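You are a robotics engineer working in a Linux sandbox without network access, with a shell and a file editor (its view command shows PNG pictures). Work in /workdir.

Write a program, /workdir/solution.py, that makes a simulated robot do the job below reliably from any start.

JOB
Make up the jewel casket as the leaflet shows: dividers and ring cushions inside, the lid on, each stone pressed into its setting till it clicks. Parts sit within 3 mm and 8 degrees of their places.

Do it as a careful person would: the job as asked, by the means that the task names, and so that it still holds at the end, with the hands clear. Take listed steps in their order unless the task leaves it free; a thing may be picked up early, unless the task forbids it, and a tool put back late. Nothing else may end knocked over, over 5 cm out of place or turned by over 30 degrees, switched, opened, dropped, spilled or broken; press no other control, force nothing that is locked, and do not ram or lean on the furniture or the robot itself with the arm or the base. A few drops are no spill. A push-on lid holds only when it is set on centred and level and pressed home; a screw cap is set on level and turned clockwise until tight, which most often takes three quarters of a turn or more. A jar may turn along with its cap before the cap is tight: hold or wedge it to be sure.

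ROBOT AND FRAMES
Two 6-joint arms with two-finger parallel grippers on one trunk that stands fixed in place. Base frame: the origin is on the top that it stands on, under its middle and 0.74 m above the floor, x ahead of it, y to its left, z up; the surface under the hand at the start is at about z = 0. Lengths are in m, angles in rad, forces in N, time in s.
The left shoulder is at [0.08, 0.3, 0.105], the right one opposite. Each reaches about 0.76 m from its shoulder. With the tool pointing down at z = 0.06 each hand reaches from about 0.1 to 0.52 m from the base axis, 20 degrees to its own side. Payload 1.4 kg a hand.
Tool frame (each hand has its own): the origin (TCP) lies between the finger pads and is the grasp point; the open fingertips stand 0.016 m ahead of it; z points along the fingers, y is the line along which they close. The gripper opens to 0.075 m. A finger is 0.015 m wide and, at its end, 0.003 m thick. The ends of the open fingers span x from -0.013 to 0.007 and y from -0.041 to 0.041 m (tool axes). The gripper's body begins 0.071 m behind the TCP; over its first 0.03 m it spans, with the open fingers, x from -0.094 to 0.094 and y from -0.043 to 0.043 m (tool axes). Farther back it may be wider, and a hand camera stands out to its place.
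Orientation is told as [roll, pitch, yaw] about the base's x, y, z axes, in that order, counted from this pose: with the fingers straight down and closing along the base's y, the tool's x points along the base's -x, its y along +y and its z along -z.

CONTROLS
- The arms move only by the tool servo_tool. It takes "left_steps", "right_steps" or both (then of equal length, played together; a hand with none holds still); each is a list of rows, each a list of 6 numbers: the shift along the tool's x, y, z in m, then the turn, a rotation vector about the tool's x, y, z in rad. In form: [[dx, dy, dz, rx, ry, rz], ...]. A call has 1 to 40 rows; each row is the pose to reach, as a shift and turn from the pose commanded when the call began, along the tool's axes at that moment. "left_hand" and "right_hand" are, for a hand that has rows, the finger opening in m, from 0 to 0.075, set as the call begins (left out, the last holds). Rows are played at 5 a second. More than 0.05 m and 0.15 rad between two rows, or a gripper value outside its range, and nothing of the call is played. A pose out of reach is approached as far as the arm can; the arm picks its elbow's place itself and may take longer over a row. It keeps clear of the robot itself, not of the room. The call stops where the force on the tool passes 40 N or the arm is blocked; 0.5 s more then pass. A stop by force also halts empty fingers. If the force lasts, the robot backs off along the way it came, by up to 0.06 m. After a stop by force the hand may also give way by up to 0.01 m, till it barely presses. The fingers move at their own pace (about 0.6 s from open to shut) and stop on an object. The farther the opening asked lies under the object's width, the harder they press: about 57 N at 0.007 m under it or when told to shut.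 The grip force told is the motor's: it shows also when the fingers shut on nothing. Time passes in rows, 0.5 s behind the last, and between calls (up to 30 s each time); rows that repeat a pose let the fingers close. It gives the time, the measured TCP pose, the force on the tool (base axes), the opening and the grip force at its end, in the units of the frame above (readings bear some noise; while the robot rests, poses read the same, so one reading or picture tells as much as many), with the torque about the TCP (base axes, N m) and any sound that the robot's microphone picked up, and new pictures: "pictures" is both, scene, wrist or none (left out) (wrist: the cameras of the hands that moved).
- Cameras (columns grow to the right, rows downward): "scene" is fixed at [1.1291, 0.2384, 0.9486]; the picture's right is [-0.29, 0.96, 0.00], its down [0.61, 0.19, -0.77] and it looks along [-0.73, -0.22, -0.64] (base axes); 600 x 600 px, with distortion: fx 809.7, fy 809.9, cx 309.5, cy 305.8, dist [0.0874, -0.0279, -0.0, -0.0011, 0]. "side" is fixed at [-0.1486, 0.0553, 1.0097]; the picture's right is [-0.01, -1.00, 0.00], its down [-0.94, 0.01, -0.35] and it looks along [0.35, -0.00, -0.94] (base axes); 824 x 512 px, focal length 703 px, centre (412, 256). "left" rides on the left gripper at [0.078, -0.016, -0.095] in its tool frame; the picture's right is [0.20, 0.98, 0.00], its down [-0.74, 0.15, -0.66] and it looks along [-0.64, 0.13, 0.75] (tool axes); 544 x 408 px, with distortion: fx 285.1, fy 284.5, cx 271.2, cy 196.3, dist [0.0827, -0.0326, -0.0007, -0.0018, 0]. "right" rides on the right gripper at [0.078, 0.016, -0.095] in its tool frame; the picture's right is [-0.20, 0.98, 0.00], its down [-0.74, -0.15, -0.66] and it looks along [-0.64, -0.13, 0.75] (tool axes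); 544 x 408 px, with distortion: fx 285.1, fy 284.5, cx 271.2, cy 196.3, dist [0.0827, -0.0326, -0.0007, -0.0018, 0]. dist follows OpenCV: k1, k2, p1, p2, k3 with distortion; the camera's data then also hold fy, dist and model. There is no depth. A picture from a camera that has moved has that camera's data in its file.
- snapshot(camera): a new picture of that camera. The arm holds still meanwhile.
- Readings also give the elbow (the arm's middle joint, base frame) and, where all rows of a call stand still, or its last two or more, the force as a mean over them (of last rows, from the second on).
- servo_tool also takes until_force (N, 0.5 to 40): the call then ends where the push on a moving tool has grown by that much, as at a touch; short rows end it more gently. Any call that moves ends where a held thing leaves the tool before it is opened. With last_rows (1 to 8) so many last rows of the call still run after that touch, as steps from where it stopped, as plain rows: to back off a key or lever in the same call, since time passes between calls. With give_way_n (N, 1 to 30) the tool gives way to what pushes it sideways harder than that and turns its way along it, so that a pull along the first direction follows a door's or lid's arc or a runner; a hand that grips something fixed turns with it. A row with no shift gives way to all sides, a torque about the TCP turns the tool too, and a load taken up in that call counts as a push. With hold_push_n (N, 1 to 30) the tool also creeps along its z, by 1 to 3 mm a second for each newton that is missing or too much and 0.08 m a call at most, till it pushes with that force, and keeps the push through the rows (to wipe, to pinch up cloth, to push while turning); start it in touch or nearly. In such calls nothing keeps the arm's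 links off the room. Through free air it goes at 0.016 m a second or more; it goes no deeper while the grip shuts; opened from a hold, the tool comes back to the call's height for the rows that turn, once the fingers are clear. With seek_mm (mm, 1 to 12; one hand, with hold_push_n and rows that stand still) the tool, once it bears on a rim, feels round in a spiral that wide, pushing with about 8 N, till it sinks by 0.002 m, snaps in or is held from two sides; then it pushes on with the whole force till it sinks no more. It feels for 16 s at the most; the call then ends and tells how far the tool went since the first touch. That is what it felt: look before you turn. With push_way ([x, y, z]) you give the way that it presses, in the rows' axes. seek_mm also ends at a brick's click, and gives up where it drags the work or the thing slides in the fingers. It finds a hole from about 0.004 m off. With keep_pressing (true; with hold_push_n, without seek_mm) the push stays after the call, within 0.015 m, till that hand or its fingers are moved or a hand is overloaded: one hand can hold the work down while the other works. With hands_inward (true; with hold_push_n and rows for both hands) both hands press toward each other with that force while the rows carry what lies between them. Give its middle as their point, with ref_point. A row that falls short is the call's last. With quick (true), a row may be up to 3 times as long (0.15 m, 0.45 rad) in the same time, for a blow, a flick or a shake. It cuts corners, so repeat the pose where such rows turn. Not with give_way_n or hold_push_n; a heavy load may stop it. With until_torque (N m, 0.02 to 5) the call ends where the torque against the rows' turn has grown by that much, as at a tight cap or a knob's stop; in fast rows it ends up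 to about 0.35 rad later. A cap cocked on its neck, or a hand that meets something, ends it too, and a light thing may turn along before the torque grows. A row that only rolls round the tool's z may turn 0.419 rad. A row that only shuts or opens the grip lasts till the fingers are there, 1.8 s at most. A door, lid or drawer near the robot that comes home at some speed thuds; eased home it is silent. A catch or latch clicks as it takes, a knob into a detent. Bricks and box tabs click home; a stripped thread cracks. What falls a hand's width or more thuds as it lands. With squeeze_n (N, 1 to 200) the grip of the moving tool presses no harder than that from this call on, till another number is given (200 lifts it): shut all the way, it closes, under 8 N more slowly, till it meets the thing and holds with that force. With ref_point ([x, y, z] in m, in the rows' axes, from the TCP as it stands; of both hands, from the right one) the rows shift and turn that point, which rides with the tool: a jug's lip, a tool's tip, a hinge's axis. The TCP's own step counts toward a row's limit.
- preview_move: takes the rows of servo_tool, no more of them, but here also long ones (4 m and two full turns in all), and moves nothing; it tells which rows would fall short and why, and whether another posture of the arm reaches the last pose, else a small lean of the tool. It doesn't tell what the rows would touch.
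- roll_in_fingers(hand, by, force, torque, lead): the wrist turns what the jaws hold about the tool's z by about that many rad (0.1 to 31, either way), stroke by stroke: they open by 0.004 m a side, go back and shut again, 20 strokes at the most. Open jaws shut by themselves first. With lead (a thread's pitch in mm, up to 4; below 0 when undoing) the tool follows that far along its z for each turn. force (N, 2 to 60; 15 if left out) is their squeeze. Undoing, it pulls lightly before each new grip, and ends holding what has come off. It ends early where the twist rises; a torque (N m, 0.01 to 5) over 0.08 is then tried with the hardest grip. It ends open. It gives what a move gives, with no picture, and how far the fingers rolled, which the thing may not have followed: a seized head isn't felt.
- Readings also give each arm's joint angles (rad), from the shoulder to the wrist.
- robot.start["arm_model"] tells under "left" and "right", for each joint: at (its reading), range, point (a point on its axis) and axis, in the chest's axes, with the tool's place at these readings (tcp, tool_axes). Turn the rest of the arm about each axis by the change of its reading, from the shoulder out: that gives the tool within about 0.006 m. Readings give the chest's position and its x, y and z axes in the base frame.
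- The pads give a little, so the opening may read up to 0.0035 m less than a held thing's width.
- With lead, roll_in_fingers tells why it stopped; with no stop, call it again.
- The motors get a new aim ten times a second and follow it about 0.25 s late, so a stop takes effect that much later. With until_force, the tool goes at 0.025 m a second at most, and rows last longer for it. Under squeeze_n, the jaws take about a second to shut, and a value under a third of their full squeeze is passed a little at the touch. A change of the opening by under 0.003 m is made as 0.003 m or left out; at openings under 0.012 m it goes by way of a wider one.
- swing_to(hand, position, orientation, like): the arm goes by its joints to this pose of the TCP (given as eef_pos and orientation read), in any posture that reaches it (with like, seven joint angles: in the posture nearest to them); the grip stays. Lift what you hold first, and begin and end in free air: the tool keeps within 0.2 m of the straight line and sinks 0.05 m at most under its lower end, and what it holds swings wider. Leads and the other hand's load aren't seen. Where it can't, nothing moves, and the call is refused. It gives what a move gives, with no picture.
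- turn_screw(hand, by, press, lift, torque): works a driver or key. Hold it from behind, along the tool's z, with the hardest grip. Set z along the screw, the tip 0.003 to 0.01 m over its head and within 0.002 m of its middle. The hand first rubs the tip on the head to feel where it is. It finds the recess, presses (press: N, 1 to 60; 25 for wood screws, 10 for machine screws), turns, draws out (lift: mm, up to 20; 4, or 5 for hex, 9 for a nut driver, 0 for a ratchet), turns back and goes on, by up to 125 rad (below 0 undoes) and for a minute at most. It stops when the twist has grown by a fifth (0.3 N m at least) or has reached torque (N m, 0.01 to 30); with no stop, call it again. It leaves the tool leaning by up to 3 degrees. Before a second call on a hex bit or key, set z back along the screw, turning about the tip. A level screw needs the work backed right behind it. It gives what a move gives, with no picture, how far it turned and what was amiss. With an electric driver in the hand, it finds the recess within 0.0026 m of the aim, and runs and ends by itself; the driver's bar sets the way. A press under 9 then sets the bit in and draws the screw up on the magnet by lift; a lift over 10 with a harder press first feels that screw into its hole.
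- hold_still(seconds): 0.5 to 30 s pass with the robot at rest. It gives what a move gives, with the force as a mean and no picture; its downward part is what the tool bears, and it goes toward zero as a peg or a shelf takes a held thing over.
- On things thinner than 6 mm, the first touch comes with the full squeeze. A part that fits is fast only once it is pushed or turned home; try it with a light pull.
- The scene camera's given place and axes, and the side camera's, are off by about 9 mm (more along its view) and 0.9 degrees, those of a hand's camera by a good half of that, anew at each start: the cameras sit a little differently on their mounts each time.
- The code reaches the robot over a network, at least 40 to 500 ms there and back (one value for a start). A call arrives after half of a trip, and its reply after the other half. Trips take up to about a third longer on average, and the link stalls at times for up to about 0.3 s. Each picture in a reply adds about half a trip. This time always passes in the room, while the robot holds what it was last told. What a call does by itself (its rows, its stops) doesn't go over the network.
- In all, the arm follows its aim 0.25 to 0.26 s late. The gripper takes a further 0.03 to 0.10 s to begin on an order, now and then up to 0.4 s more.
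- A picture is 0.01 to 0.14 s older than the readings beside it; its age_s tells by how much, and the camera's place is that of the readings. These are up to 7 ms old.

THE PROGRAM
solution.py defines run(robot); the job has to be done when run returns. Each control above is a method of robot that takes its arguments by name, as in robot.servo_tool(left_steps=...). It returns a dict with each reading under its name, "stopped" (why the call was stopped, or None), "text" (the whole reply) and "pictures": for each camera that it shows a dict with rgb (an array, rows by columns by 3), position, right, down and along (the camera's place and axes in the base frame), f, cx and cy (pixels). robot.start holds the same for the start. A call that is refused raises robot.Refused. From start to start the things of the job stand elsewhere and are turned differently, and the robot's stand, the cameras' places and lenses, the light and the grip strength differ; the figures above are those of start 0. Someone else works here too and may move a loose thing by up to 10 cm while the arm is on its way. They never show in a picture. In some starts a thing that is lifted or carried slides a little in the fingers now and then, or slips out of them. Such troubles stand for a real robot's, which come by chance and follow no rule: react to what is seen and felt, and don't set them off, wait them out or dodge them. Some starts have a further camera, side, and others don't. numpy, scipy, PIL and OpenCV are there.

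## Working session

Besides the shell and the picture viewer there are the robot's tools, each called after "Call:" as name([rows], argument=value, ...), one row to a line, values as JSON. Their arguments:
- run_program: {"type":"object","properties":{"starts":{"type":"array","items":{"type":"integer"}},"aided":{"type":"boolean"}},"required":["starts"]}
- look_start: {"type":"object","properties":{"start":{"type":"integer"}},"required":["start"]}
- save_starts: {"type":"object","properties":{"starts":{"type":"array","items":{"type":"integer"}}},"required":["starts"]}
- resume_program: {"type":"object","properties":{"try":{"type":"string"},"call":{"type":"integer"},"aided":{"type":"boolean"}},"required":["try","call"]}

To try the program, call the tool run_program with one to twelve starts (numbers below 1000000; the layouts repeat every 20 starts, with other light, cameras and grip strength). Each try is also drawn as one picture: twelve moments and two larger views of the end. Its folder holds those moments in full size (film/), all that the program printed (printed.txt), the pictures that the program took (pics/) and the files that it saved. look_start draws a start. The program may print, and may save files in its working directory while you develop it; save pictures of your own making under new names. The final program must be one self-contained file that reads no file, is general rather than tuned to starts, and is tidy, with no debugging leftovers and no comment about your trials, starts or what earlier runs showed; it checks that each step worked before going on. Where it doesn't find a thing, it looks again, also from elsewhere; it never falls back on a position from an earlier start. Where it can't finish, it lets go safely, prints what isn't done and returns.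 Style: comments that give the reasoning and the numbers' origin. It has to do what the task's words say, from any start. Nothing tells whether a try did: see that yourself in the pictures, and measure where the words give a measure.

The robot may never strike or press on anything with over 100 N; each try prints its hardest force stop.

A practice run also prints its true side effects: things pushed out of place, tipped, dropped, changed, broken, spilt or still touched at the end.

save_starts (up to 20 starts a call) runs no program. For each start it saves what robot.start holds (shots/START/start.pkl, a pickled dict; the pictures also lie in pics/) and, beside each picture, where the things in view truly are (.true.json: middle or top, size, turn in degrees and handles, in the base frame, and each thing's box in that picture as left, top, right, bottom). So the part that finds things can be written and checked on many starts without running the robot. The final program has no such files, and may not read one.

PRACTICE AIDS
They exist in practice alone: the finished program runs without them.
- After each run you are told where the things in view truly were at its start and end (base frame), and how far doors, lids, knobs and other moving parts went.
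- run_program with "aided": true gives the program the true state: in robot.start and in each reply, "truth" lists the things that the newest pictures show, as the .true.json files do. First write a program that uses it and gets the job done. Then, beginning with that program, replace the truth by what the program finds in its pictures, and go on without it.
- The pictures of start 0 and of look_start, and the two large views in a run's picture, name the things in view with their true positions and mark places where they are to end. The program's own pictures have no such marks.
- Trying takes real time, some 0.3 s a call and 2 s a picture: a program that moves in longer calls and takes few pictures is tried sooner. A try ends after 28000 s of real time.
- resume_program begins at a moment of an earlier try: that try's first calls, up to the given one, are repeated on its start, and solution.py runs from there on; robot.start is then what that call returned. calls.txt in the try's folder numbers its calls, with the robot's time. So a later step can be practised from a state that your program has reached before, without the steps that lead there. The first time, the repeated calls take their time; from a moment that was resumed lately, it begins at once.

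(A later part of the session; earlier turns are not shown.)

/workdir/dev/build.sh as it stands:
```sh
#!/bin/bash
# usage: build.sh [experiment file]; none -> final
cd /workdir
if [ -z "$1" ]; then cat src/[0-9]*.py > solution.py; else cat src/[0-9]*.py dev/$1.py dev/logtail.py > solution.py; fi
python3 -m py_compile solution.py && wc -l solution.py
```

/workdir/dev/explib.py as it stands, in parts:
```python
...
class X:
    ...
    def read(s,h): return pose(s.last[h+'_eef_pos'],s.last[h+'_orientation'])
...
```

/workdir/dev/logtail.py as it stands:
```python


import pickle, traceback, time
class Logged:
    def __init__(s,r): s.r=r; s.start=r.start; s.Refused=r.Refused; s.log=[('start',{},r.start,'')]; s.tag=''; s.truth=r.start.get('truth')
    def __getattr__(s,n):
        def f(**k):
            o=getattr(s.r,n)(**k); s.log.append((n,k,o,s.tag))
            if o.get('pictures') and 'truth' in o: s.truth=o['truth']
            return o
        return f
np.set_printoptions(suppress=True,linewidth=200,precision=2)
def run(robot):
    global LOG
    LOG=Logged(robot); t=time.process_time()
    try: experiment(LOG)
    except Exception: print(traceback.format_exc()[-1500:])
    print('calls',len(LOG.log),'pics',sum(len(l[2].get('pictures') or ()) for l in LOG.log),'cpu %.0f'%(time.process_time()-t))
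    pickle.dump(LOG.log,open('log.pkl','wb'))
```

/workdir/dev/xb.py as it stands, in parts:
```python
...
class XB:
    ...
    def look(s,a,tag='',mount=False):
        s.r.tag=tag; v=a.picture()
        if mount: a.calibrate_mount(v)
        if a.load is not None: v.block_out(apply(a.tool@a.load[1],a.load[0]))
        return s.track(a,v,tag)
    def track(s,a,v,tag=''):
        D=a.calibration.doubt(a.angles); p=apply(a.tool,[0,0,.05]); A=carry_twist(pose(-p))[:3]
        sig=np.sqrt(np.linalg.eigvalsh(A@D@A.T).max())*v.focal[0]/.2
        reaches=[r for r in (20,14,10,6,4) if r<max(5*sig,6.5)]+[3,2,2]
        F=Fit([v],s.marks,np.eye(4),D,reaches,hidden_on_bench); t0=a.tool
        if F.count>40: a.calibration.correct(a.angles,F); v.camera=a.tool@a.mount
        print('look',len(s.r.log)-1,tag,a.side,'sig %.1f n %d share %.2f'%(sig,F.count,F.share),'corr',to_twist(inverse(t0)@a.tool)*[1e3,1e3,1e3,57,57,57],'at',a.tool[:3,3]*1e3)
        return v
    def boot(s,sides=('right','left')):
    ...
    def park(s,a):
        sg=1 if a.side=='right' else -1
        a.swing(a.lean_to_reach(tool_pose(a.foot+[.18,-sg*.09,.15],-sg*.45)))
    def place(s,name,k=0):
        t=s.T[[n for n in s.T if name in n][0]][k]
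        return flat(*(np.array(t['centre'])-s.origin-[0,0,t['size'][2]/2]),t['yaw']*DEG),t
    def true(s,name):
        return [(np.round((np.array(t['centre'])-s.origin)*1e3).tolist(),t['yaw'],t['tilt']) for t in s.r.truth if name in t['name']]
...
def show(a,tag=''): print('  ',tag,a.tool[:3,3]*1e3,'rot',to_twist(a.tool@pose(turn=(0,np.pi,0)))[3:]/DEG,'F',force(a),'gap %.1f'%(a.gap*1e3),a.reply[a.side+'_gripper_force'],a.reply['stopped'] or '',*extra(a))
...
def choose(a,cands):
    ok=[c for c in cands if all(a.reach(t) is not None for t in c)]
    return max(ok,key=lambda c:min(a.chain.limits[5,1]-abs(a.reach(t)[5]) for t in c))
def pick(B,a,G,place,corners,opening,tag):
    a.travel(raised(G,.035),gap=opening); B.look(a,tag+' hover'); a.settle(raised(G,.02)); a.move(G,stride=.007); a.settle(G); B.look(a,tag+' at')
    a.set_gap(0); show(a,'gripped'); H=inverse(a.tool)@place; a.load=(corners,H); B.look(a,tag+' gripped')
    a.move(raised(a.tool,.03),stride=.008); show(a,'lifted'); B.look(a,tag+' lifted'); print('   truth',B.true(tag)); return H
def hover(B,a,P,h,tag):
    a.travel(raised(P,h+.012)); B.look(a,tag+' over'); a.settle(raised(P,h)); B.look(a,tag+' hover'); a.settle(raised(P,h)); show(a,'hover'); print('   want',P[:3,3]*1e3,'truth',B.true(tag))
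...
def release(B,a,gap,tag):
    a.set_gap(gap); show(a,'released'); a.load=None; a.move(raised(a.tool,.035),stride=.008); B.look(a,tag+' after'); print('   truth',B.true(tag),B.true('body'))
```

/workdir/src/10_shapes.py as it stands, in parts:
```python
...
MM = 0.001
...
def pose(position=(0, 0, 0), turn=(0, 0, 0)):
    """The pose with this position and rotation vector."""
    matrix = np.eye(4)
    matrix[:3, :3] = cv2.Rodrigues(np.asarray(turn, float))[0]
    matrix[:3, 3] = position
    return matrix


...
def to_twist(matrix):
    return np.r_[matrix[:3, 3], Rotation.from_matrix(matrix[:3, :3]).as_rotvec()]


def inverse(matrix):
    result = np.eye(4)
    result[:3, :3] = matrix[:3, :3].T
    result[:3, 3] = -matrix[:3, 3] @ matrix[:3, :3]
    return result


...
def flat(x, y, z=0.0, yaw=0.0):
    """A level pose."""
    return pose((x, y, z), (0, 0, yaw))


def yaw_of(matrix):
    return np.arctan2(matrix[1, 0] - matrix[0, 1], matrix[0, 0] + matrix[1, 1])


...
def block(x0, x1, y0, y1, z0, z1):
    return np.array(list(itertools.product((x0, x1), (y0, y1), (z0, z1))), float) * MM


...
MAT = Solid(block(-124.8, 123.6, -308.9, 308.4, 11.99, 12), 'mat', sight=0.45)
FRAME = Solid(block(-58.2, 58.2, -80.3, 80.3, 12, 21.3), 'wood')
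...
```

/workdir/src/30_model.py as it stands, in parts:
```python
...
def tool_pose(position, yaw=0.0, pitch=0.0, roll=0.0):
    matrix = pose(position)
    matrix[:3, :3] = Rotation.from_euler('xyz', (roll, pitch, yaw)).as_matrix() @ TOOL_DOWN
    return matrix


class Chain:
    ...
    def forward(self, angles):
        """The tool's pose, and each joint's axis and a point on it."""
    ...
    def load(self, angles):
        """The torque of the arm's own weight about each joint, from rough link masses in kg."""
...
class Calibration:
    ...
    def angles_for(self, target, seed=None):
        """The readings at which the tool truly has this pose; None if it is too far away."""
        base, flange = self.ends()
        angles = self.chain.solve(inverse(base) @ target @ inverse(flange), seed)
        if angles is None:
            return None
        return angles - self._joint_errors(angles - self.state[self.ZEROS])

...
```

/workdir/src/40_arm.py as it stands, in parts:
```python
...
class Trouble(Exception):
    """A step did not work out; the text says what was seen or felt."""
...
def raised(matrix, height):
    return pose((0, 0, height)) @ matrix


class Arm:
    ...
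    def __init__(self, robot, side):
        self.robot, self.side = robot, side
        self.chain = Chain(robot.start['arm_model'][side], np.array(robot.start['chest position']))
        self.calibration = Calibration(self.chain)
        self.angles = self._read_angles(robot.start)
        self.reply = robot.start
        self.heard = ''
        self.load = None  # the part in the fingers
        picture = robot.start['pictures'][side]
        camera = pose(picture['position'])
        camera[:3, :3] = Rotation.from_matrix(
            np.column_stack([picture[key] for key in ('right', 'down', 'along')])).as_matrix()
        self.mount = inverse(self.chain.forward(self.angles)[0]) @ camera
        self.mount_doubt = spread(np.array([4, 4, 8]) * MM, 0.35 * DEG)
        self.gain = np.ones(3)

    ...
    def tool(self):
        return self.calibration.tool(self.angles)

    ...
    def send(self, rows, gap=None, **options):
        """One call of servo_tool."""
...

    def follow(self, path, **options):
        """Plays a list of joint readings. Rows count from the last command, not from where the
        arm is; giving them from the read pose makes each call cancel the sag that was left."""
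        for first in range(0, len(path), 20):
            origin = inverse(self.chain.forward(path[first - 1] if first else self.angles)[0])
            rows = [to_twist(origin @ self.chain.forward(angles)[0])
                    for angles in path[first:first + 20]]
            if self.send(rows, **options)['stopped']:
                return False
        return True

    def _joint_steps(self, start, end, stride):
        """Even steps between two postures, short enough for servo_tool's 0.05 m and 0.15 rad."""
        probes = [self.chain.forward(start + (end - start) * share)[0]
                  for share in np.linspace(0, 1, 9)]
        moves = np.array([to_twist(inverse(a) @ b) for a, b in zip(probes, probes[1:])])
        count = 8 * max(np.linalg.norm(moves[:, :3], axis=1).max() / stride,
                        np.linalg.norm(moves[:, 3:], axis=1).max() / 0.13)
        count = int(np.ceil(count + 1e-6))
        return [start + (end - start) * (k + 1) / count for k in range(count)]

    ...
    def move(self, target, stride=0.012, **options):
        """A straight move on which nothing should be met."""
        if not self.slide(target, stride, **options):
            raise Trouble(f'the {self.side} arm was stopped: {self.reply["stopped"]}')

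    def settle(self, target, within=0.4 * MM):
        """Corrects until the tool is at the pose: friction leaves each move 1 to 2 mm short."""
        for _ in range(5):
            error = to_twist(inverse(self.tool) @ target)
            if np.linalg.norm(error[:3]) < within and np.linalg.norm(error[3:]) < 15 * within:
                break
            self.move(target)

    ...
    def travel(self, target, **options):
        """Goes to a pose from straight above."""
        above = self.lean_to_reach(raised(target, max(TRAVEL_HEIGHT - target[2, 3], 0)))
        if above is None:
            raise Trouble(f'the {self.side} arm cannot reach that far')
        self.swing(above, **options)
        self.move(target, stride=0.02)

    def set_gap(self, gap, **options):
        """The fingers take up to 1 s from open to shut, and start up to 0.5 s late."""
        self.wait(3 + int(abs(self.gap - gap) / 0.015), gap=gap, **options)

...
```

View /workdir/tmp/m.png

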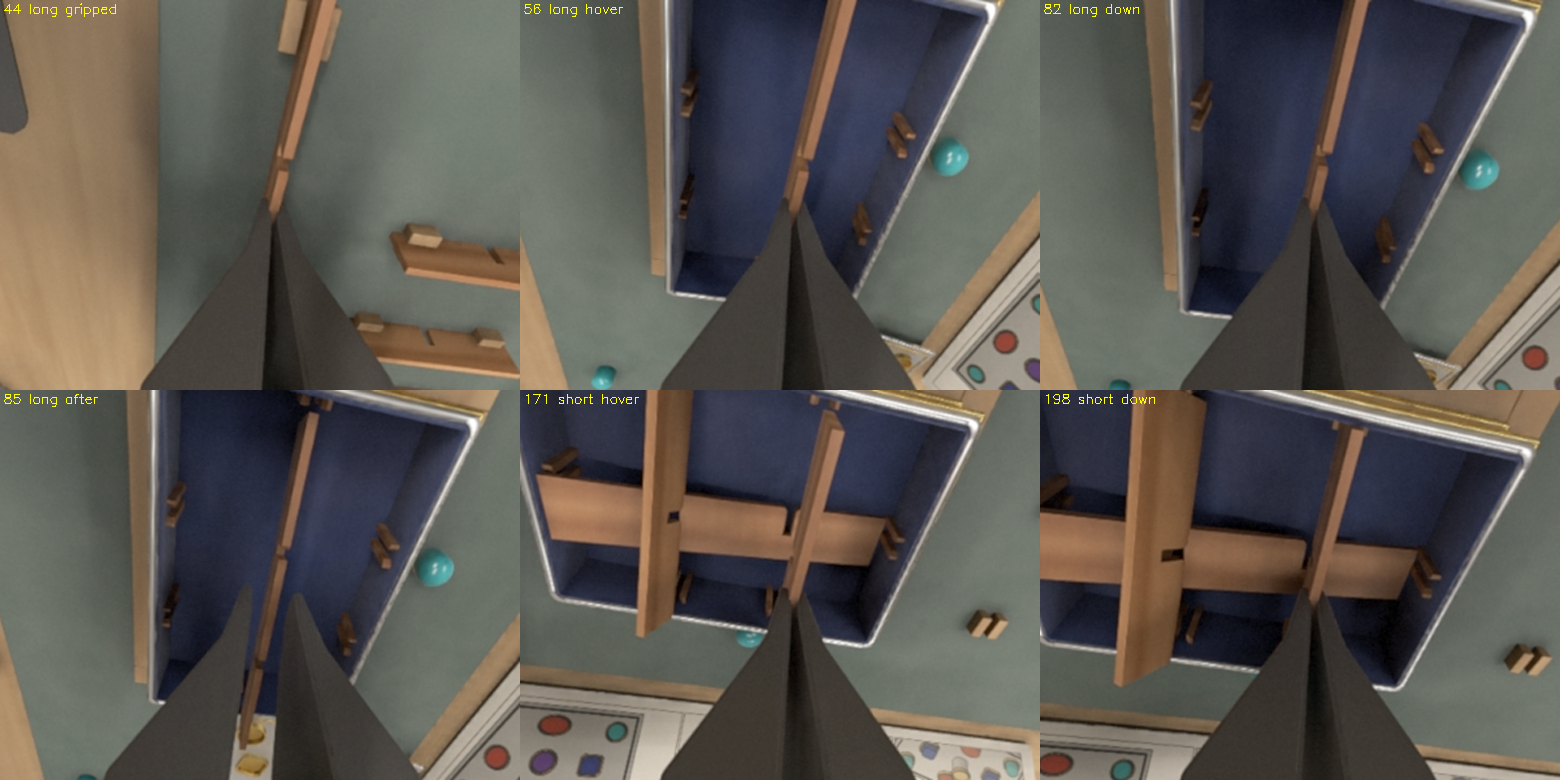

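```bash
cd /workdir
python3 - <<'EOF'
p='/workdir/src/40_arm.py'
s=open(p).read()
s=s.replace('''        self.reply = robot.start
''','''        self.aim = self.angles  # where the arm would be if nothing held it back
        self.reply = robot.start
''')
old=s[s.index("    def follow(self"):s.index("    def _joint_steps")]
s=s.replace(old,'''    def follow(self, path, touching=False, **options):
        """Plays a list of joint readings. Rows count from the last command, not from where the
        arm is. In free air they are given from the read pose, which cancels the sag that was
        left; in touch, from the last aim, so that the push does not add up unseen."""
        if not touching:
            self.aim = self.angles
        for first in range(0, len(path), 20):
            origin = inverse(self.chain.forward(self.aim)[0])
            steps = path[first:first + 20]
            rows = [to_twist(origin @ self.chain.forward(angles)[0]) for angles in steps]
            if self.send(rows, **options)['stopped']:
                self.aim = self.angles
                return False
            self.aim = steps[-1]
        return True

    def lean_on(self, targets):
        """Aims at some poses in turn, a row each. What is in the way is pressed with about
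        0.5 N for each millimetre that the aim lies beyond it."""
        path = [self.aim]
        for target in targets:
            angles = self.calibration.angles_for(target, path[-1])
            if angles is None:
                raise Trouble(f'the {self.side} arm cannot reach that far')
            path += self._joint_steps(path[-1], angles, 0.02)
        self.follow(path[1:], touching=True)

    def ease(self):
        """Takes the push back; else the hand would plunge as soon as the fingers open."""
        self.lean_on([self.tool])

''')
open(p,'w').write(s)
p='/workdir/dev/xb.py'
s=open(p).read()
s=s.replace("print('look',len","if not 'QUIET' in globals() or F.share<.6: print('look',len")
s=s.replace("a.set_gap(gap); show(a,'released')","a.ease(); a.set_gap(gap); show(a,'released')")
s=s.replace("a.set_gap(0); show","a.set_gap(0,squeeze_n=squeeze); show").replace("opening,tag):","opening,tag,squeeze=200):")
s+='''
TIP=.0145
def wiggle(B,a,Q,tag,push=.007):
    for k in range(14):
        left=a.tool[2,3]-Q[2,3]
        if left<.0008 and k>0: break
        z0=a.tool[2,3]; top=max(left-push,-.004); r=0 if k==0 or gone>.002 else .0015
        a.lean_on([pose((r*np.cos(t),r*np.sin(t),top))@Q for t in np.arange(8 if r else 1)*np.pi/4]+[raised(Q,top)]); gone=z0-a.tool[2,3]; show(a,'w%d r%.1f left %.1f'%(k,r*1e3,(a.tool[2,3]-Q[2,3])*1e3))
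def divider(B,a,P,goal,half,gs,tag):
    G,Q=choose(a,[(P@g,goal@flat(0,0,0,s)@g) for s in(0,np.pi) for g in gs])
    H=pick(B,a,G,P,block(-half,half,-1.5,1.5,0,22),.02,tag); H[1,3]=0; W=Q@H; W=goal@flat(0,0,0,0 if abs(yaw_of(inverse(goal)@W))<1 else np.pi); Q=W@inverse(H)
    th=2.5/half; E=lambda x,z,t: W@pose((x*MM,0,z*MM),(0,t,0))@inverse(H)
    a.travel(E(-1.5,42,th)); B.look(a,tag+' over'); a.settle(E(-1.5,35,th)); B.look(a,tag+' hover'); a.settle(E(-1.5,35,th)); a.settle(E(-1.5,29,th)); show(a,'in'); 
    a.aim=a.angles; a.lean_on([E(0,29,th),E(2,29,th),E(3,29,th)]); show(a,'wall'); a.lean_on([E(3,28,th/2),E(3,26,0),E(2.5,25,0)]); show(a,'level'); a.lean_on([E(0,24,0)]); show(a,'mid'); B.look(a,tag+' mid')
    wiggle(B,a,Q,tag); B.look(a,tag+' down'); release(B,a,.014,tag)
def dividers(B,a):
    divider(B,a,flat(-.085,.2,.012,np.pi/2),flat(0,0,.016,np.pi/2),63.5,[tool_pose([sx*.011,0,.022-.015+TIP],y) for sx,y in((-1,0),(1,np.pi))],'long')
    for y0,y1 in((.135,-.022),(.19,.022)):
        divider(B,a,flat(.01,y0,.012,0),flat(0,y1,.016,0),41.5,[tool_pose([.012,0,.022-.014+TIP],0),tool_pose([-.012,0,.022-.014+TIP],np.pi)],'short')
def push(a,n,rows=8,**k):
    a.send(np.zeros((rows,6)),hold_push_n=n,**k); a.aim=a.angles; show(a,'push %d t=%.1f'%(n,a.reply['time_s']))
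def cushions(B,a):
    for k,x in enumerate((.0205,-.0205)):
        P,t=B.place('cushion',k); goal=flat(x,0,.016,np.pi/2)
        G,Q=choose(a,[(P@g,goal@flat(0,0,0,s)@g) for s in(0,np.pi) for g in [tool_pose([0,0,.02-.009+TIP],y) for y in(np.pi/2,-np.pi/2)]])
        H=pick(B,a,G,P,block(-20,20,-18,18,0,20),.06,'cushion',squeeze=20); 
        hover(B,a,Q,.034,'cushion'); a.aim=a.angles; wiggle(B,a,raised(Q,.012),'cushion'); B.look(a,'cushion down'); release(B,a,a.gap+.008,'cushion')
        T=a.tool.copy(); T[:3,:3]=Q[:3,:3]; T[:3,3]=(x,0,.05+TIP); a.move(raised(T,.01)); a.set_gap(.016,squeeze_n=200); a.settle(T); a.aim=a.angles
        for z in(.044,.040,.036,.032,.028,.024): T[2,3]=z+TIP; a.lean_on([T]); show(a,'tip %.1f'%((a.tool[2,3]-TIP)*1e3))
        release(B,a,.016,'cushion')
def lid(B,a):
    P,t=B.place('lid'); goal=flat(0,0,.044,np.pi/2)
    G,Q=choose(a,[(P@g,goal@flat(0,0,0,s)@g) for s in(0,np.pi) for g in [tool_pose([0,0,.0175+TIP],y) for y in np.arange(12)*np.pi/6]])
    H=pick(B,a,G,P,block(-69,69,-47,47,0,9),.034,'lid'); hover(B,a,Q,.006,'lid'); a.aim=a.angles; wiggle(B,a,raised(Q,-.006),'lid') if 0 else None
    for z in (0,-3,-6,-9,-12): a.lean_on([raised(Q,z*MM)]); show(a,'z %.1f'%((a.tool[2,3]-Q[2,3])*1e3))
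    B.look(a,'lid down'); print(B.true('lid')); push(a,15); push(a,28); B.look(a,'lid pressed'); release(B,a,.034,'lid')
def stone(B,a,name,k,goal,half,yaws,syms,tip=.0045):
    P,t=B.place(name,k)
    G,Q=choose(a,[(P@g,goal@flat(0,0,0,s)@g) for s in syms for g in [tool_pose([0,0,tip+TIP],y) for y in yaws]])
    H=pick(B,a,G,P,block(-half,half,-8,8,0,14),.03,name); H[1,3]=0; Q=goal@flat(0,0,0,yaw_of(inverse(goal)@Q@H))@inverse(H); hover(B,a,Q,.007,name); a.aim=a.angles
    for z in (3,0,-3,-6): a.lean_on([raised(Q,z*MM)]); show(a,'z %.1f'%((a.tool[2,3]-Q[2,3])*1e3))
    B.look(a,name+' down'); a.heard=''
    for n in(10,20,30):
        push(a,n)
        if 'click' in a.heard: break
    B.look(a,name+' pressed'); release(B,a,a.gap+.008,name)
'''
open(p,'w').write(s)
EOF
cat > dev/x2.py <<'EOF'
QUIET=1
def experiment(robot):
    B=XB(robot); B.boot()
    a=B.arms['left']; dividers(B,a); cushions(B,a); B.park(a); B.marks=[MAT,FRAME]
    a=B.arms['right']; lid(B,a); z=[t for t in robot.truth if 'lid' in t['name']][0]['centre'][2]-.015
    R=np.arange(12)*np.pi/6
    stone(B,a,'turq',0,flat(-.029,-.05,z+.0085),7,R,R)
    stone(B,a,'lapis',0,flat(0,-.036,z+.0085),7,R[::3],R[::3])
    B.park(a)
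EOF
cat dev/xb.py dev/x2.py > dev/x.py; dev/build.sh x
```

```text
962 solution.py
```

Call:
run_program(starts=[8], aided=true)

```text
start 8: the program ran to its end; ended at 520 s after 446 calls; force stops 2, the hardest at 53 N; side effects: none; picture: runs/008_start8/film.png
truly, at the start (base frame, m): long divider middle [0.23, 0.202, 0.023], turned -90.0 degrees; short divider middle [0.325, 0.137, 0.023], turned 0.0 degrees; short divider middle [0.325, 0.192, 0.023], turned 0.0 degrees; ring cushion middle [0.283, 0.297, 0.022], turned 31.0 degrees; ring cushion middle [0.353, 0.3, 0.022], turned 93.0 degrees; casket lid middle [0.377, -0.173, 0.027], turned -90.0 degrees; round turquoise stone middle [0.213, -0.19, 0.019], turned 117.0 degrees; round turquoise stone middle [0.16, -0.093, 0.007], turned 94.0 degrees; round turquoise stone middle [0.301, -0.231, 0.019], turned -77.0 degrees; round turquoise stone middle [0.26, -0.317, 0.007], turned -73.0 degrees; oval carnelian stone middle [0.153, 0.018, 0.007], turned 72.0 degrees; oval carnelian stone middle [0.314, -0.28, 0.019], turned -54.0 degrees; square lapis stone middle [0.421, -0.27, 0.019], turned -89.0 degrees; round amethyst stone middle [0.407, -0.303, 0.019], turned 167.0 degrees; order board middle [0.3, -0.327, -0.164], turned -90.0 degrees; casket body middle [0.315, 0.002, 0.029], turned -90.0 degrees
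truly, at the end (base frame, m): long divider middle [0.315, 0.003, 0.027], turned -90.0 degrees; short divider middle [0.315, -0.019, 0.027], turned 0.0 degrees; short divider middle [0.315, 0.024, 0.027], turned 0.0 degrees; ring cushion middle [0.335, 0.002, 0.026], turned 90.0 degrees; ring cushion middle [0.294, 0.003, 0.026], turned 90.0 degrees; casket lid middle [0.315, 0.003, 0.055], turned -90.0 degrees; round turquoise stone middle [0.286, -0.047, 0.056], turned 121.0 degrees; round turquoise stone middle [0.16, -0.093, 0.007], turned 94.0 degrees; round turquoise stone middle [0.301, -0.231, 0.019], turned -77.0 degrees; round turquoise stone middle [0.26, -0.317, 0.007], turned -73.0 degrees; oval carnelian stone middle [0.153, 0.018, 0.007], turned 72.0 degrees; oval carnelian stone middle [0.314, -0.28, 0.019], turned -54.0 degrees; square lapis stone middle [0.291, -0.093, 0.019], turned 88.0 degrees; square lapis stone middle [0.315, -0.033, 0.056], turned -90.0 degrees; round amethyst stone middle [0.407, -0.303, 0.019], turned 167.0 degrees; order board middle [0.3, -0.327, -0.164], turned -90.0 degrees
 [-30.94 -51.01  65.16] rot [ 1.38 -2.63 29.93] F [ 0.3 -1.4 27.6] gap 12.3 56.0  stops so far: 1, the hardest at 53 N
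   released [-28.75 -48.91  66.07] rot [ 1.95 -3.33 29.76] F [-0.4 -1.5 24.8] gap 20.3 0.1  stops so far: 1, the hardest at 53 N
   truth [([-29.0, -50.0, 56.0], 121.0, 0), ([-155.0, -95.0, 7.0], 94.0, 0), ([-14.0, -233.0, 19.0], -77.0, 0), ([-55.0, -319.0, 7.0], -73.0, 0)] [([0.0, -0.0, 29.0], -90.0, 0)]
   gripped [ 106.58 -272.65   32.02] rot [-0.03 -0.08  0.94] F [ 1.3 -0.7  0.6] gap 12.7 55.9  stops so far: 1, the hardest at 53 N
   lifted [ 105.62 -272.41   59.21] rot [-0.04  0.31  1.  ] F [ 0.1 -0.6 -0.9] gap 12.7 56.2  stops so far: 1, the hardest at 53 N
   truth [([-24.0, -95.0, 19.0], 88.0, 0), ([105.0, -273.0, 46.0], -89.0, 0)]
   hover [  0.49 -35.5   76.8 ] rot [ 0.01 -0.2   0.02] F [-1.2 -1.1 -1.3] gap 12.7 55.6  stops so far: 1, the hardest at 53 N
   want [  0.57 -35.99  68.52] truth [([-24.0, -95.0, 19.0], 88.0, 0), ([0.0, -37.0, 63.0], -90.0, 0)]
   z 3.8 [  1.09 -35.37  72.36] rot [ 0.04 -0.39  0.05] F [-0.1  0.   0.5] gap 12.7 56.0  stops so far: 1, the hardest at 53 N
   z 2.0 [  1.3  -35.18  70.52] rot [ 0.05 -0.4   0.02] F [-0.1 -1.1  1.9] gap 12.7 56.3  stops so far: 1, the hardest at 53 N
   z 1.9 [  1.32 -35.33  70.44] rot [ 0.26 -0.6   0.03] F [2.2 1.2 3.3] gap 12.7 56.2  stops so far: 1, the hardest at 53 N
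   z 1.6 [  1.21 -35.32  70.14] rot [ 0.36 -0.66  0.04] F [2.3 1.5 6.2] gap 12.7 55.6  stops so far: 1, the hardest at 53 N
   push 10 t=505.8 [  0.75 -35.56  69.68] rot [ 1.33 -0.93  0.3 ] F [-2.2 -1.4  6.2] gap 12.7 55.6  stops so far: 1, the hardest at 53 N
   push 20 t=508.0 [ -0.05 -35.11  67.75] rot [ 2.04 -1.46  0.36] F [ 1.2 -0.7 17.7] gap 12.7 56.0  heard: snap stops so far: 1, the hardest at 53 N
   push 30 t=510.2 [ -0.73 -35.03  66.56] rot [ 3.37 -2.01  0.34] F [ 0.5 -3.7 25.7] gap 12.7 55.9  stops so far: 1, the hardest at 53 N
   released [ -0.69 -35.54  70.08] rot [ 4.   -1.75  0.01] F [1.  0.7 0. ] gap 20.8 0.1 stopped in row 1 (right hand): the force on the tool passed its limit at 46 N (the readings are from after the stop); the commanded pose is now the measured one stops so far: 2, the hardest at 53 N stopped in row 1 (right hand): the force on the tool passed its limit at 46 N (the readings are from after the stop); the commanded pose is now the measured one
   truth [([-24.0, -95.0, 19.0], 88.0, 0), ([0.0, -35.0, 56.0], -90.0, 0)] [([0.0, 1.0, 29.0], -90.0, 0)]
calls 447 pics 86 cpu 10
```

```bash
cd /workdir; sed 's/stops so far.*N//' runs/008_start8/printed.txt | cut -c1-230 | grep -v "gripped\|lifted\|want" | head -125; python3 - <<'EOF'
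import pickle
L=pickle.load(open('/workdir/runs/008_start8/log.pkl','rb'))
for i,(n,k,o,t) in enumerate(L):
    if o.get('stopped') or 'heard' in o['text']: print(i,t,{a:b for a,b in k.items() if 'steps' not in a},o['stopped'],[(a,b) for a,b in o.items() if 'hear' in a])
EOF
```

```text
right boot share 0.79 0.93 136
right mount [ 80.99  15.79 -98.59] [0.05 0.03 0.08 0.87 1.54 1.  ]
left boot share 0.89 0.98 125
left mount [  77.46  -12.88 -100.15] [0.05 0.03 0.08 1.05 1.48 1.24]
   truth [([-86.0, 201.0, 51.0], -90.0, 1)]
   in [-0.46 10.81 64.6 ] rot [ -1.75  -1.39 -90.1 ] F [ 0.8 -3.5 -0.1] gap 2.1 56.0 
   wall [ 0.23 11.91 65.29] rot [ -1.77  -1.75 -89.96] F [ 1.2 -1.8  0.7] gap 2.1 55.8 
   level [ 1.04 12.15 64.61] rot [ -0.76  -0.77 -89.99] F [-2.7  2.6 -0.6] gap 2.1 56.3 
   mid [-1.76 10.96 62.94] rot [ -0.64  -0.26 -90.  ] F [-1.4  1.7 -0.1] gap 2.1 56.2 
   w0 r0.0 left 23.1 [-1.55 10.84 60.33] rot [ -0.63  -0.25 -89.95] F [ 0.5 -0.1  0.1] gap 2.1 55.9 
   w1 r0.0 left 22.5 [-1.37 10.63 59.73] rot [ -0.63  -0.25 -89.95] F [-0.2 -1.1  1.8] gap 2.1 55.6 
   w2 r1.5 left 22.3 [-1.14 11.13 59.47] rot [ -0.31  -0.21 -89.95] F [0.3 0.8 1.5] gap 2.1 56.0 
   w3 r1.5 left 22.0 [-1.65 11.07 59.2 ] rot [ -0.09  -0.41 -90.11] F [-0.6 -0.1  2.5] gap 2.1 56.5 
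   w4 r1.5 left 22.0 [-1.34 11.26 59.24] rot [  0.05  -0.39 -89.96] F [ 0.1 -1.2  3.4] gap 2.1 56.1 
   w5 r1.5 left 22.0 [-1.33 11.26 59.21] rot [  0.06  -0.24 -89.97] F [-0.7  0.5  1.6] gap 2.1 55.9 
   w6 r1.5 left 21.9 [-1.07 11.3  59.11] rot [  0.14  -0.32 -90.  ] F [-0.6  1.5  1.2] gap 2.1 55.7 
   w7 r1.5 left 21.9 [-1.43 10.71 59.12] rot [  0.14  -0.32 -90.09] F [ 1.3 -1.6  2.6] gap 2.1 56.4 
   w8 r1.5 left 21.5 [-1.56 10.78 58.73] rot [  0.04  -0.35 -90.11] F [-1.2  1.   1.7] gap 2.1 55.8 
   w9 r1.5 left 21.6 [-1.46 10.79 58.83] rot [  0.04  -0.35 -90.11] F [-0.1  0.7  2.2] gap 2.1 56.4 
   w10 r1.5 left 21.7 [-1.43 10.71 58.92] rot [  0.04  -0.35 -90.11] F [-0.7  0.   2.2] gap 2.1 56.1 
   w11 r1.5 left 21.8 [-1.22 10.68 59.02] rot [  0.14  -0.32 -90.11] F [ 0.8 -1.7  1.5] gap 2.1 55.7 
   w12 r1.5 left 21.8 [-1.2  10.82 58.97] rot [  0.1   -0.42 -90.12] F [ 1.8 -2.1  3.5] gap 2.1 56.1 
   w13 r1.5 left 21.6 [-1.2  10.82 58.79] rot [  0.1   -0.42 -90.12] F [ 0.6 -1.1  3.2] gap 2.1 56.5 
   released [-3.15 11.82 60.34] rot [  0.13  -0.51 -90.06] F [-0.8  0.8  0.2] gap 14.1 0.0 
   truth [([-1.0, -0.0, 44.0], -91.0, 5)] [([0.0, -0.0, 29.0], -90.0, 0)]
   truth [([12.0, 134.0, 52.0], 0.0, 0), ([10.0, 190.0, 23.0], 0.0, 0)]
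   in [ 11.6  -22.11  65.16] rot [ 0.11  3.58 -0.03] F [0.7 0.1 0.6] gap 2.1 55.9 
   wall [ 13.88 -22.91  64.97] rot [0.12 3.69 0.02] F [-4.1  3.7 -0.3] gap 2.1 55.8 
   level [ 11.96 -21.71  59.2 ] rot [0.09 1.11 0.22] F [-2.4  1.9 -0.7] gap 2.1 56.4 
   mid [ 11.26 -22.68  58.76] rot [-0.08  0.94  0.29] F [ 2.5 -0.8 -0.6] gap 2.1 56.5 
   w0 r0.0 left 11.2 [ 11.72 -21.96  48.64] rot [-0.21  0.87  0.42] F [ 4.  -4.   0.6] gap 2.1 55.8 
   w1 r0.0 left 2.5 [ 10.7  -22.59  39.96] rot [-0.11  0.74  0.33] F [ 1.   0.2 -0.2] gap 2.1 55.8 
   w2 r0.0 left -0.4 [ 10.79 -22.59  36.99] rot [-0.23  0.63  0.37] F [ 2.  -1.5  4. ] gap 2.1 56.0 
   released [ 11.47 -22.54  37.1 ] rot [-0.32  0.56  0.38] F [ 0.   0.3 -0.8] gap 14.1 0.2 
   truth [([0.0, -22.0, 27.0], 0.0, 0), ([10.0, 190.0, 23.0], 0.0, 0)] [([0.0, -0.0, 29.0], -90.0, 0)]
   truth [([0.0, -22.0, 27.0], 0.0, 0), ([10.0, 190.0, 51.0], 0.0, 0)]
   in [12.05 21.86 66.02] rot [0.01 3.61 0.04] F [-1.4  0.2 -0.3] gap 2.1 56.2 
   wall [14.35 20.97 65.85] rot [-0.03  3.63 -0.48] F [-1.   1.  -0.6] gap 2.1 55.7 
   level [13.75 23.1  59.7 ] rot [ 0.55  1.29 -0.39] F [ 1.4 -0.2  0.3] gap 2.1 56.0 
   mid [12.34 22.2  58.97] rot [ 0.3   0.37 -0.51] F [ 4.2 -3.   0.6] gap 2.1 55.0 
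   w0 r0.0 left 12.7 [12.29 21.68 50.71] rot [ 0.15  0.29 -0.42] F [0.  0.1 0.6] gap 2.1 56.1 
   w1 r0.0 left 4.2 [11.93 22.01 42.14] rot [ 0.03  0.17 -0.31] F [-1.7  1.5  0. ] gap 2.1 56.3 
   w2 r0.0 left -0.5 [12.51 21.38 37.43] rot [-0.16 -0.06 -0.31] F [ 1.5 -1.2  3.3] gap 2.1 55.9 
look 177 short down left sig 0.7 n 283 share 0.59 corr [-0.01  0.3  -0.29 -0.02  0.01  0.04] at [12.42 21.68 37.71]
   released [12.48 21.81 37.89] rot [-0.13 -0.04 -0.36] F [ 0.4 -1.1 -0.3] gap 14.1 0.0 
   truth [([0.0, -22.0, 27.0], 0.0, 0), ([0.0, 22.0, 27.0], 0.0, 0)] [([0.0, -0.0, 29.0], -90.0, 0)]
   truth [([-31.0, 295.0, 51.0], 31.0, 0), ([38.0, 298.0, 22.0], 94.0, 0)]
   hover [20.51  0.47 75.25] rot [-0.04 -0.    0.14] F [ 1.2 -0.4 -0.5] gap 34.0 15.8 
   w0 r0.0 left 16.2 [20.3   0.36 69.68] rot [-0.03  0.01 -0.09] F [ 0.1 -0.5  0.1] gap 34.0 16.2 
   w1 r0.0 left 10.6 [20.29  0.46 64.1 ] rot [-0.04  0.01 -0.08] F [-0.2  0.4  0.7] gap 34.0 16.0 
   w2 r0.0 left 5.9 [20.87 -0.17 59.42] rot [-0.11 -0.07 -0.  ] F [-0.6  0.6 -0.6] gap 34.0 17.5 
   w3 r0.0 left 1.5 [20.15 -0.02 55.  ] rot [-0.1  -0.01 -0.06] F [-1.8  1.7 -0.4] gap 34.0 17.1 
   w4 r0.0 left -1.1 [20.47  0.11 52.37] rot [-0.17 -0.11 -0.01] F [0.5 0.1 0.8] gap 34.0 17.0 
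   released [20.53 -0.15 52.98] rot [-0.15 -0.02 -0.08] F [ 1.  -1.2 -0.2] gap 42.1 0.1 
   truth [([21.0, -0.0, 26.0], 90.0, 0), ([38.0, 298.0, 22.0], 94.0, 0)] [([0.0, -0.0, 29.0], -90.0, 0)]
   tip 48.1 [20.21 -0.45 62.56] rot [-0.3  -0.22 -0.32] F [-0.8  1.3 -0.2] gap 16.1 0.0 
   tip 43.9 [19.18 -0.83 58.41] rot [-0.14 -0.07 -0.44] F [-2.7  2.5 -0.8] gap 16.1 0.1 
   tip 40.5 [20.65 -1.72 54.99] rot [-0.31 -0.24 -0.36] F [ 0.   0.4 -0.4] gap 16.1 0.0 
   tip 35.3 [19.69 -0.6  49.84] rot [-0.13 -0.07 -0.4 ] F [-0.2 -0.2 -0.6] gap 16.1 0.1 
   tip 34.7 [20.13 -1.43 49.19] rot [-0.28 -0.14 -0.39] F [ 0.2 -0.3  0.6] gap 16.1 0.1 
   tip 33.6 [20.2  -1.52 48.1 ] rot [-0.61 -0.5  -0.39] F [0.5 0.1 4.1] gap 16.1 0.0 
   released [20.1  -1.31 49.57] rot [-0.67 -0.56 -0.58] F [0.2 0.9 0.3] gap 16.1 0.0 
   truth [([20.0, -0.0, 26.0], 90.0, 0), ([38.0, 298.0, 22.0], 94.0, 0)] [([0.0, -0.0, 29.0], -90.0, 0)]
   truth [([20.0, -0.0, 26.0], 90.0, 0), ([38.0, 299.0, 49.0], 93.0, 0)]
   hover [-19.8   -0.25  77.3 ] rot [-0.12  0.01 -0.32] F [-0.8  0.5 -1.1] gap 34.0 16.0 
   w0 r0.0 left 15.2 [-20.98   1.14  68.67] rot [0.16 0.23 0.02] F [ 0.5 -0.4 -0.3] gap 34.0 16.7 
   w1 r0.0 left 7.2 [-21.41   1.07  60.66] rot [0.04 0.11 0.12] F [ 0.7 -0.6  0.5] gap 34.0 16.2 
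   w2 r0.0 left 1.6 [-21.13   0.22  55.14] rot [-0.24 -0.07  0.23] F [-0.1  0.3  0.7] gap 34.0 16.0 
   w3 r0.0 left -2.6 [-21.32   0.38  50.87] rot [-0.24 -0.08  0.25] F [0.1 0.4 1.8] gap 34.0 16.4 
   released [-20.78  -0.96  53.12] rot [-0.78 -0.47  0.36] F [ 1.4 -0.2  0.4] gap 42.1 0.1 
   truth [([20.0, -0.0, 26.0], 90.0, 0), ([-21.0, 1.0, 26.0], 90.0, 0)] [([0.0, -0.0, 29.0], -90.0, 0)]
   tip 45.0 [-20.82   0.33  59.52] rot [-0.11 -0.16  0.07] F [ 1.5 -2.4  1. ] gap 16.1 0.0 
   tip 42.5 [-21.     0.25  56.97] rot [-0.12 -0.17  0.11] F [-0.5  1.  -0.1] gap 16.1 0.1 
   tip 39.3 [-20.68  -1.17  53.77] rot [-0.4  -0.4   0.02] F [-0.3  1.7  0.6] gap 16.1 0.1 
   tip 35.7 [-21.27  -0.28  50.17] rot [-0.24 -0.29  0.11] F [ 0.2 -0.3 -0.1] gap 16.1 0.0 
   tip 34.5 [-21.12  -0.5   48.96] rot [-0.31 -0.39  0.13] F [0.  0.9 0.6] gap 16.1 0.1 
   tip 33.6 [-20.76  -1.08  48.11] rot [-0.62 -0.56  0.05] F [ 1.4 -1.1  4.2] gap 16.1 0.0 
   released [-21.1   -1.38  49.92] rot [-0.75 -0.66  0.03] F [ 0.7 -1.4  0.4] gap 16.1 0.1 
   truth [([20.0, -0.0, 26.0], 90.0, 0), ([-21.0, 1.0, 26.0], 90.0, 0)] [([0.0, -0.0, 29.0], -90.0, 0)]
   truth [([62.0, -176.0, 50.0], -90.0, 1)]
   hover [ 0.73 -0.65 82.29] rot [-0.23 -0.07 30.09] F [-0.3 -1.5 -3.4] gap 19.6 56.1 
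   z 0.0 [ 0.59 -0.08 76.03] rot [ 0.05 -0.21 30.01] F [ 2.5  2.  -0.8] gap 19.6 55.6 
   z -2.4 [-0.11  0.12 73.63] rot [ 0.24 -0.16 29.96] F [ 0.6  1.4 -1.6] gap 19.6 56.0 
   z -5.2 [-0.07  0.05 70.84] rot [ 0.23 -0.16 29.97] F [ 1.1  1.5 -0.1] gap 19.6 56.3 
   z -5.4 [ 0.13  0.24 70.55] rot [ 0.26 -0.21 29.97] F [2.8 3.1 3.3] gap 19.6 55.7 
   z -5.3 [-0.04  0.15 70.73] rot [ 0.55 -0.83 29.96] F [0.8 2.  2. ] gap 19.6 55.9 
[([0.0, -0.0, 55.0], -90.0, 0)]
   push 15 t=408.2 [-0.22 -0.19 70.12] rot [ 1.27 -1.92 30.  ] F [0.8 1.1 8.3] gap 19.6 56.0 
   push 28 t=410.4 [-0.88 -0.05 68.78] rot [ 2.44 -3.65 30.04] F [ 0.8  0.8 20.5] gap 19.6 56.1 
   released [-0.08 -0.93 67.27] rot [ 2.44 -3.77 30.04] F [0.3 0.2 0.3] gap 33.6 0.0 stopped in row 2 (right hand): the force on the tool passed its limit at 53 N (the readings are from after the stop); the commanded pose is now t
   truth [([0.0, -0.0, 55.0], -90.0, 0)] [([0.0, -0.0, 29.0], -90.0, 0)]
   truth [([-102.0, -193.0, 49.0], 118.0, 0), ([-155.0, -95.0, 7.0], 94.0, 0), ([-14.0, -233.0, 19.0], -77.0, 0), ([-55.0, -319.0, 7.0], -73.0, 0)]
   hover [-29.08 -50.89  72.54] rot [-0.12  0.12 29.81] F [2.2 1.7 0.4] gap 12.3 55.8  
   z 3.1 [-29.06 -49.98  70.36] rot [-0.01 -0.03 29.7 ] F [0.5 1.1 0.6] gap 12.3 55.4  
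   z 1.9 [-29.25 -49.68  69.19] rot [ 0.03 -0.03 29.78] F [ 0.1 -1.8  2.7] gap 12.3 56.1  
   z 1.7 [-29.52 -50.05  69.02] rot [ 0.06 -0.35 29.95] F [-0.8 -0.9  2.4] gap 12.3 56.3  
   z 1.8 [-29.4  -49.85  69.04] rot [ 0.04 -0.31 29.87] F [-0.1 -0.1  2.9] gap 12.3 56.0  
   push 10 t=453.8 [-29.37 -50.15  68.66] rot [ 0.11 -0.39 29.8 ] F [2.4 1.5 9.8] gap 12.3 56.4  
   push 20 t=456.0 [-29.88 -50.59  66.89] rot [ 0.93 -1.81 29.89] F [ 1.4 -0.4 16.7] gap 12.3 56.0  heard: snap 
   push 30 t=458.2 [-30.94 -51.01  65.16] rot [ 1.38 -2.63 29.93] F [ 0.3 -1.4 27.6] gap 12.3 56.0  
   released [-28.75 -48.91  66.07] rot [ 1.95 -3.33 29.76] F [-0.4 -1.5 24.8] gap 20.3 0.1  
   truth [([-29.0, -50.0, 56.0], 121.0, 0), ([-155.0, -95.0, 7.0], 94.0, 0), ([-14.0, -233.0, 19.0], -77.0, 0), ([-55.0, -319.0, 7.0], -73.0, 0)] [([0.0, -0.0, 29.0], -90.0, 0)]
   truth [([-24.0, -95.0, 19.0], 88.0, 0), ([105.0, -273.0, 46.0], -89.0, 0)]
   hover [  0.49 -35.5   76.8 ] rot [ 0.01 -0.2   0.02] F [-1.2 -1.1 -1.3] gap 12.7 55.6  
   z 3.8 [  1.09 -35.37  72.36] rot [ 0.04 -0.39  0.05] F [-0.1  0.   0.5] gap 12.7 56.0  
   z 2.0 [  1.3  -35.18  70.52] rot [ 0.05 -0.4   0.02] F [-0.1 -1.1  1.9] gap 12.7 56.3  
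   z 1.9 [  1.32 -35.33  70.44] rot [ 0.26 -0.6   0.03] F [2.2 1.2 3.3] gap 12.7 56.2  
   z 1.6 [  1.21 -35.32  70.14] rot [ 0.36 -0.66  0.04] F [2.3 1.5 6.2] gap 12.7 55.6  
   push 10 t=505.8 [  0.75 -35.56  69.68] rot [ 1.33 -0.93  0.3 ] F [-2.2 -1.4  6.2] gap 12.7 55.6  
   push 20 t=508.0 [ -0.05 -35.11  67.75] rot [ 2.04 -1.46  0.36] F [ 1.2 -0.7 17.7] gap 12.7 56.0  heard: snap 
   push 30 t=510.2 [ -0.73 -35.03  66.56] rot [ 3.37 -2.01  0.34] F [ 0.5 -3.7 25.7] gap 12.7 55.9  
   released [ -0.69 -35.54  70.08] rot [ 4.   -1.75  0.01] F [1.  0.7 0. ] gap 20.8 0.1 stopped in row 1 (right hand): the force on the tool passed its limit at 46 N (the readings are from after the stop); the commanded pose is no
   truth [([-24.0, -95.0, 19.0], 88.0, 0), ([0.0, -35.0, 56.0], -90.0, 0)] [([0.0, 1.0, 29.0], -90.0, 0)]
calls 447 pics 86 cpu 10
350 lid pressed {'right_hand': 0.034} stopped in row 2 (right hand): the force on the tool passed its limit at 53 N (the readings are from after the stop); the commanded pose is now the measured one []
390 turq down {'hold_push_n': 20} None [('heard', 'snap')]
438 lapis down {'hold_push_n': 20} None [('heard', 'snap')]
442 lapis pressed {'right_hand': 0.0207} stopped in row 1 (right hand): the force on the tool passed its limit at 46 N (the readings are from after the stop); the commanded pose is now the measured one []
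```

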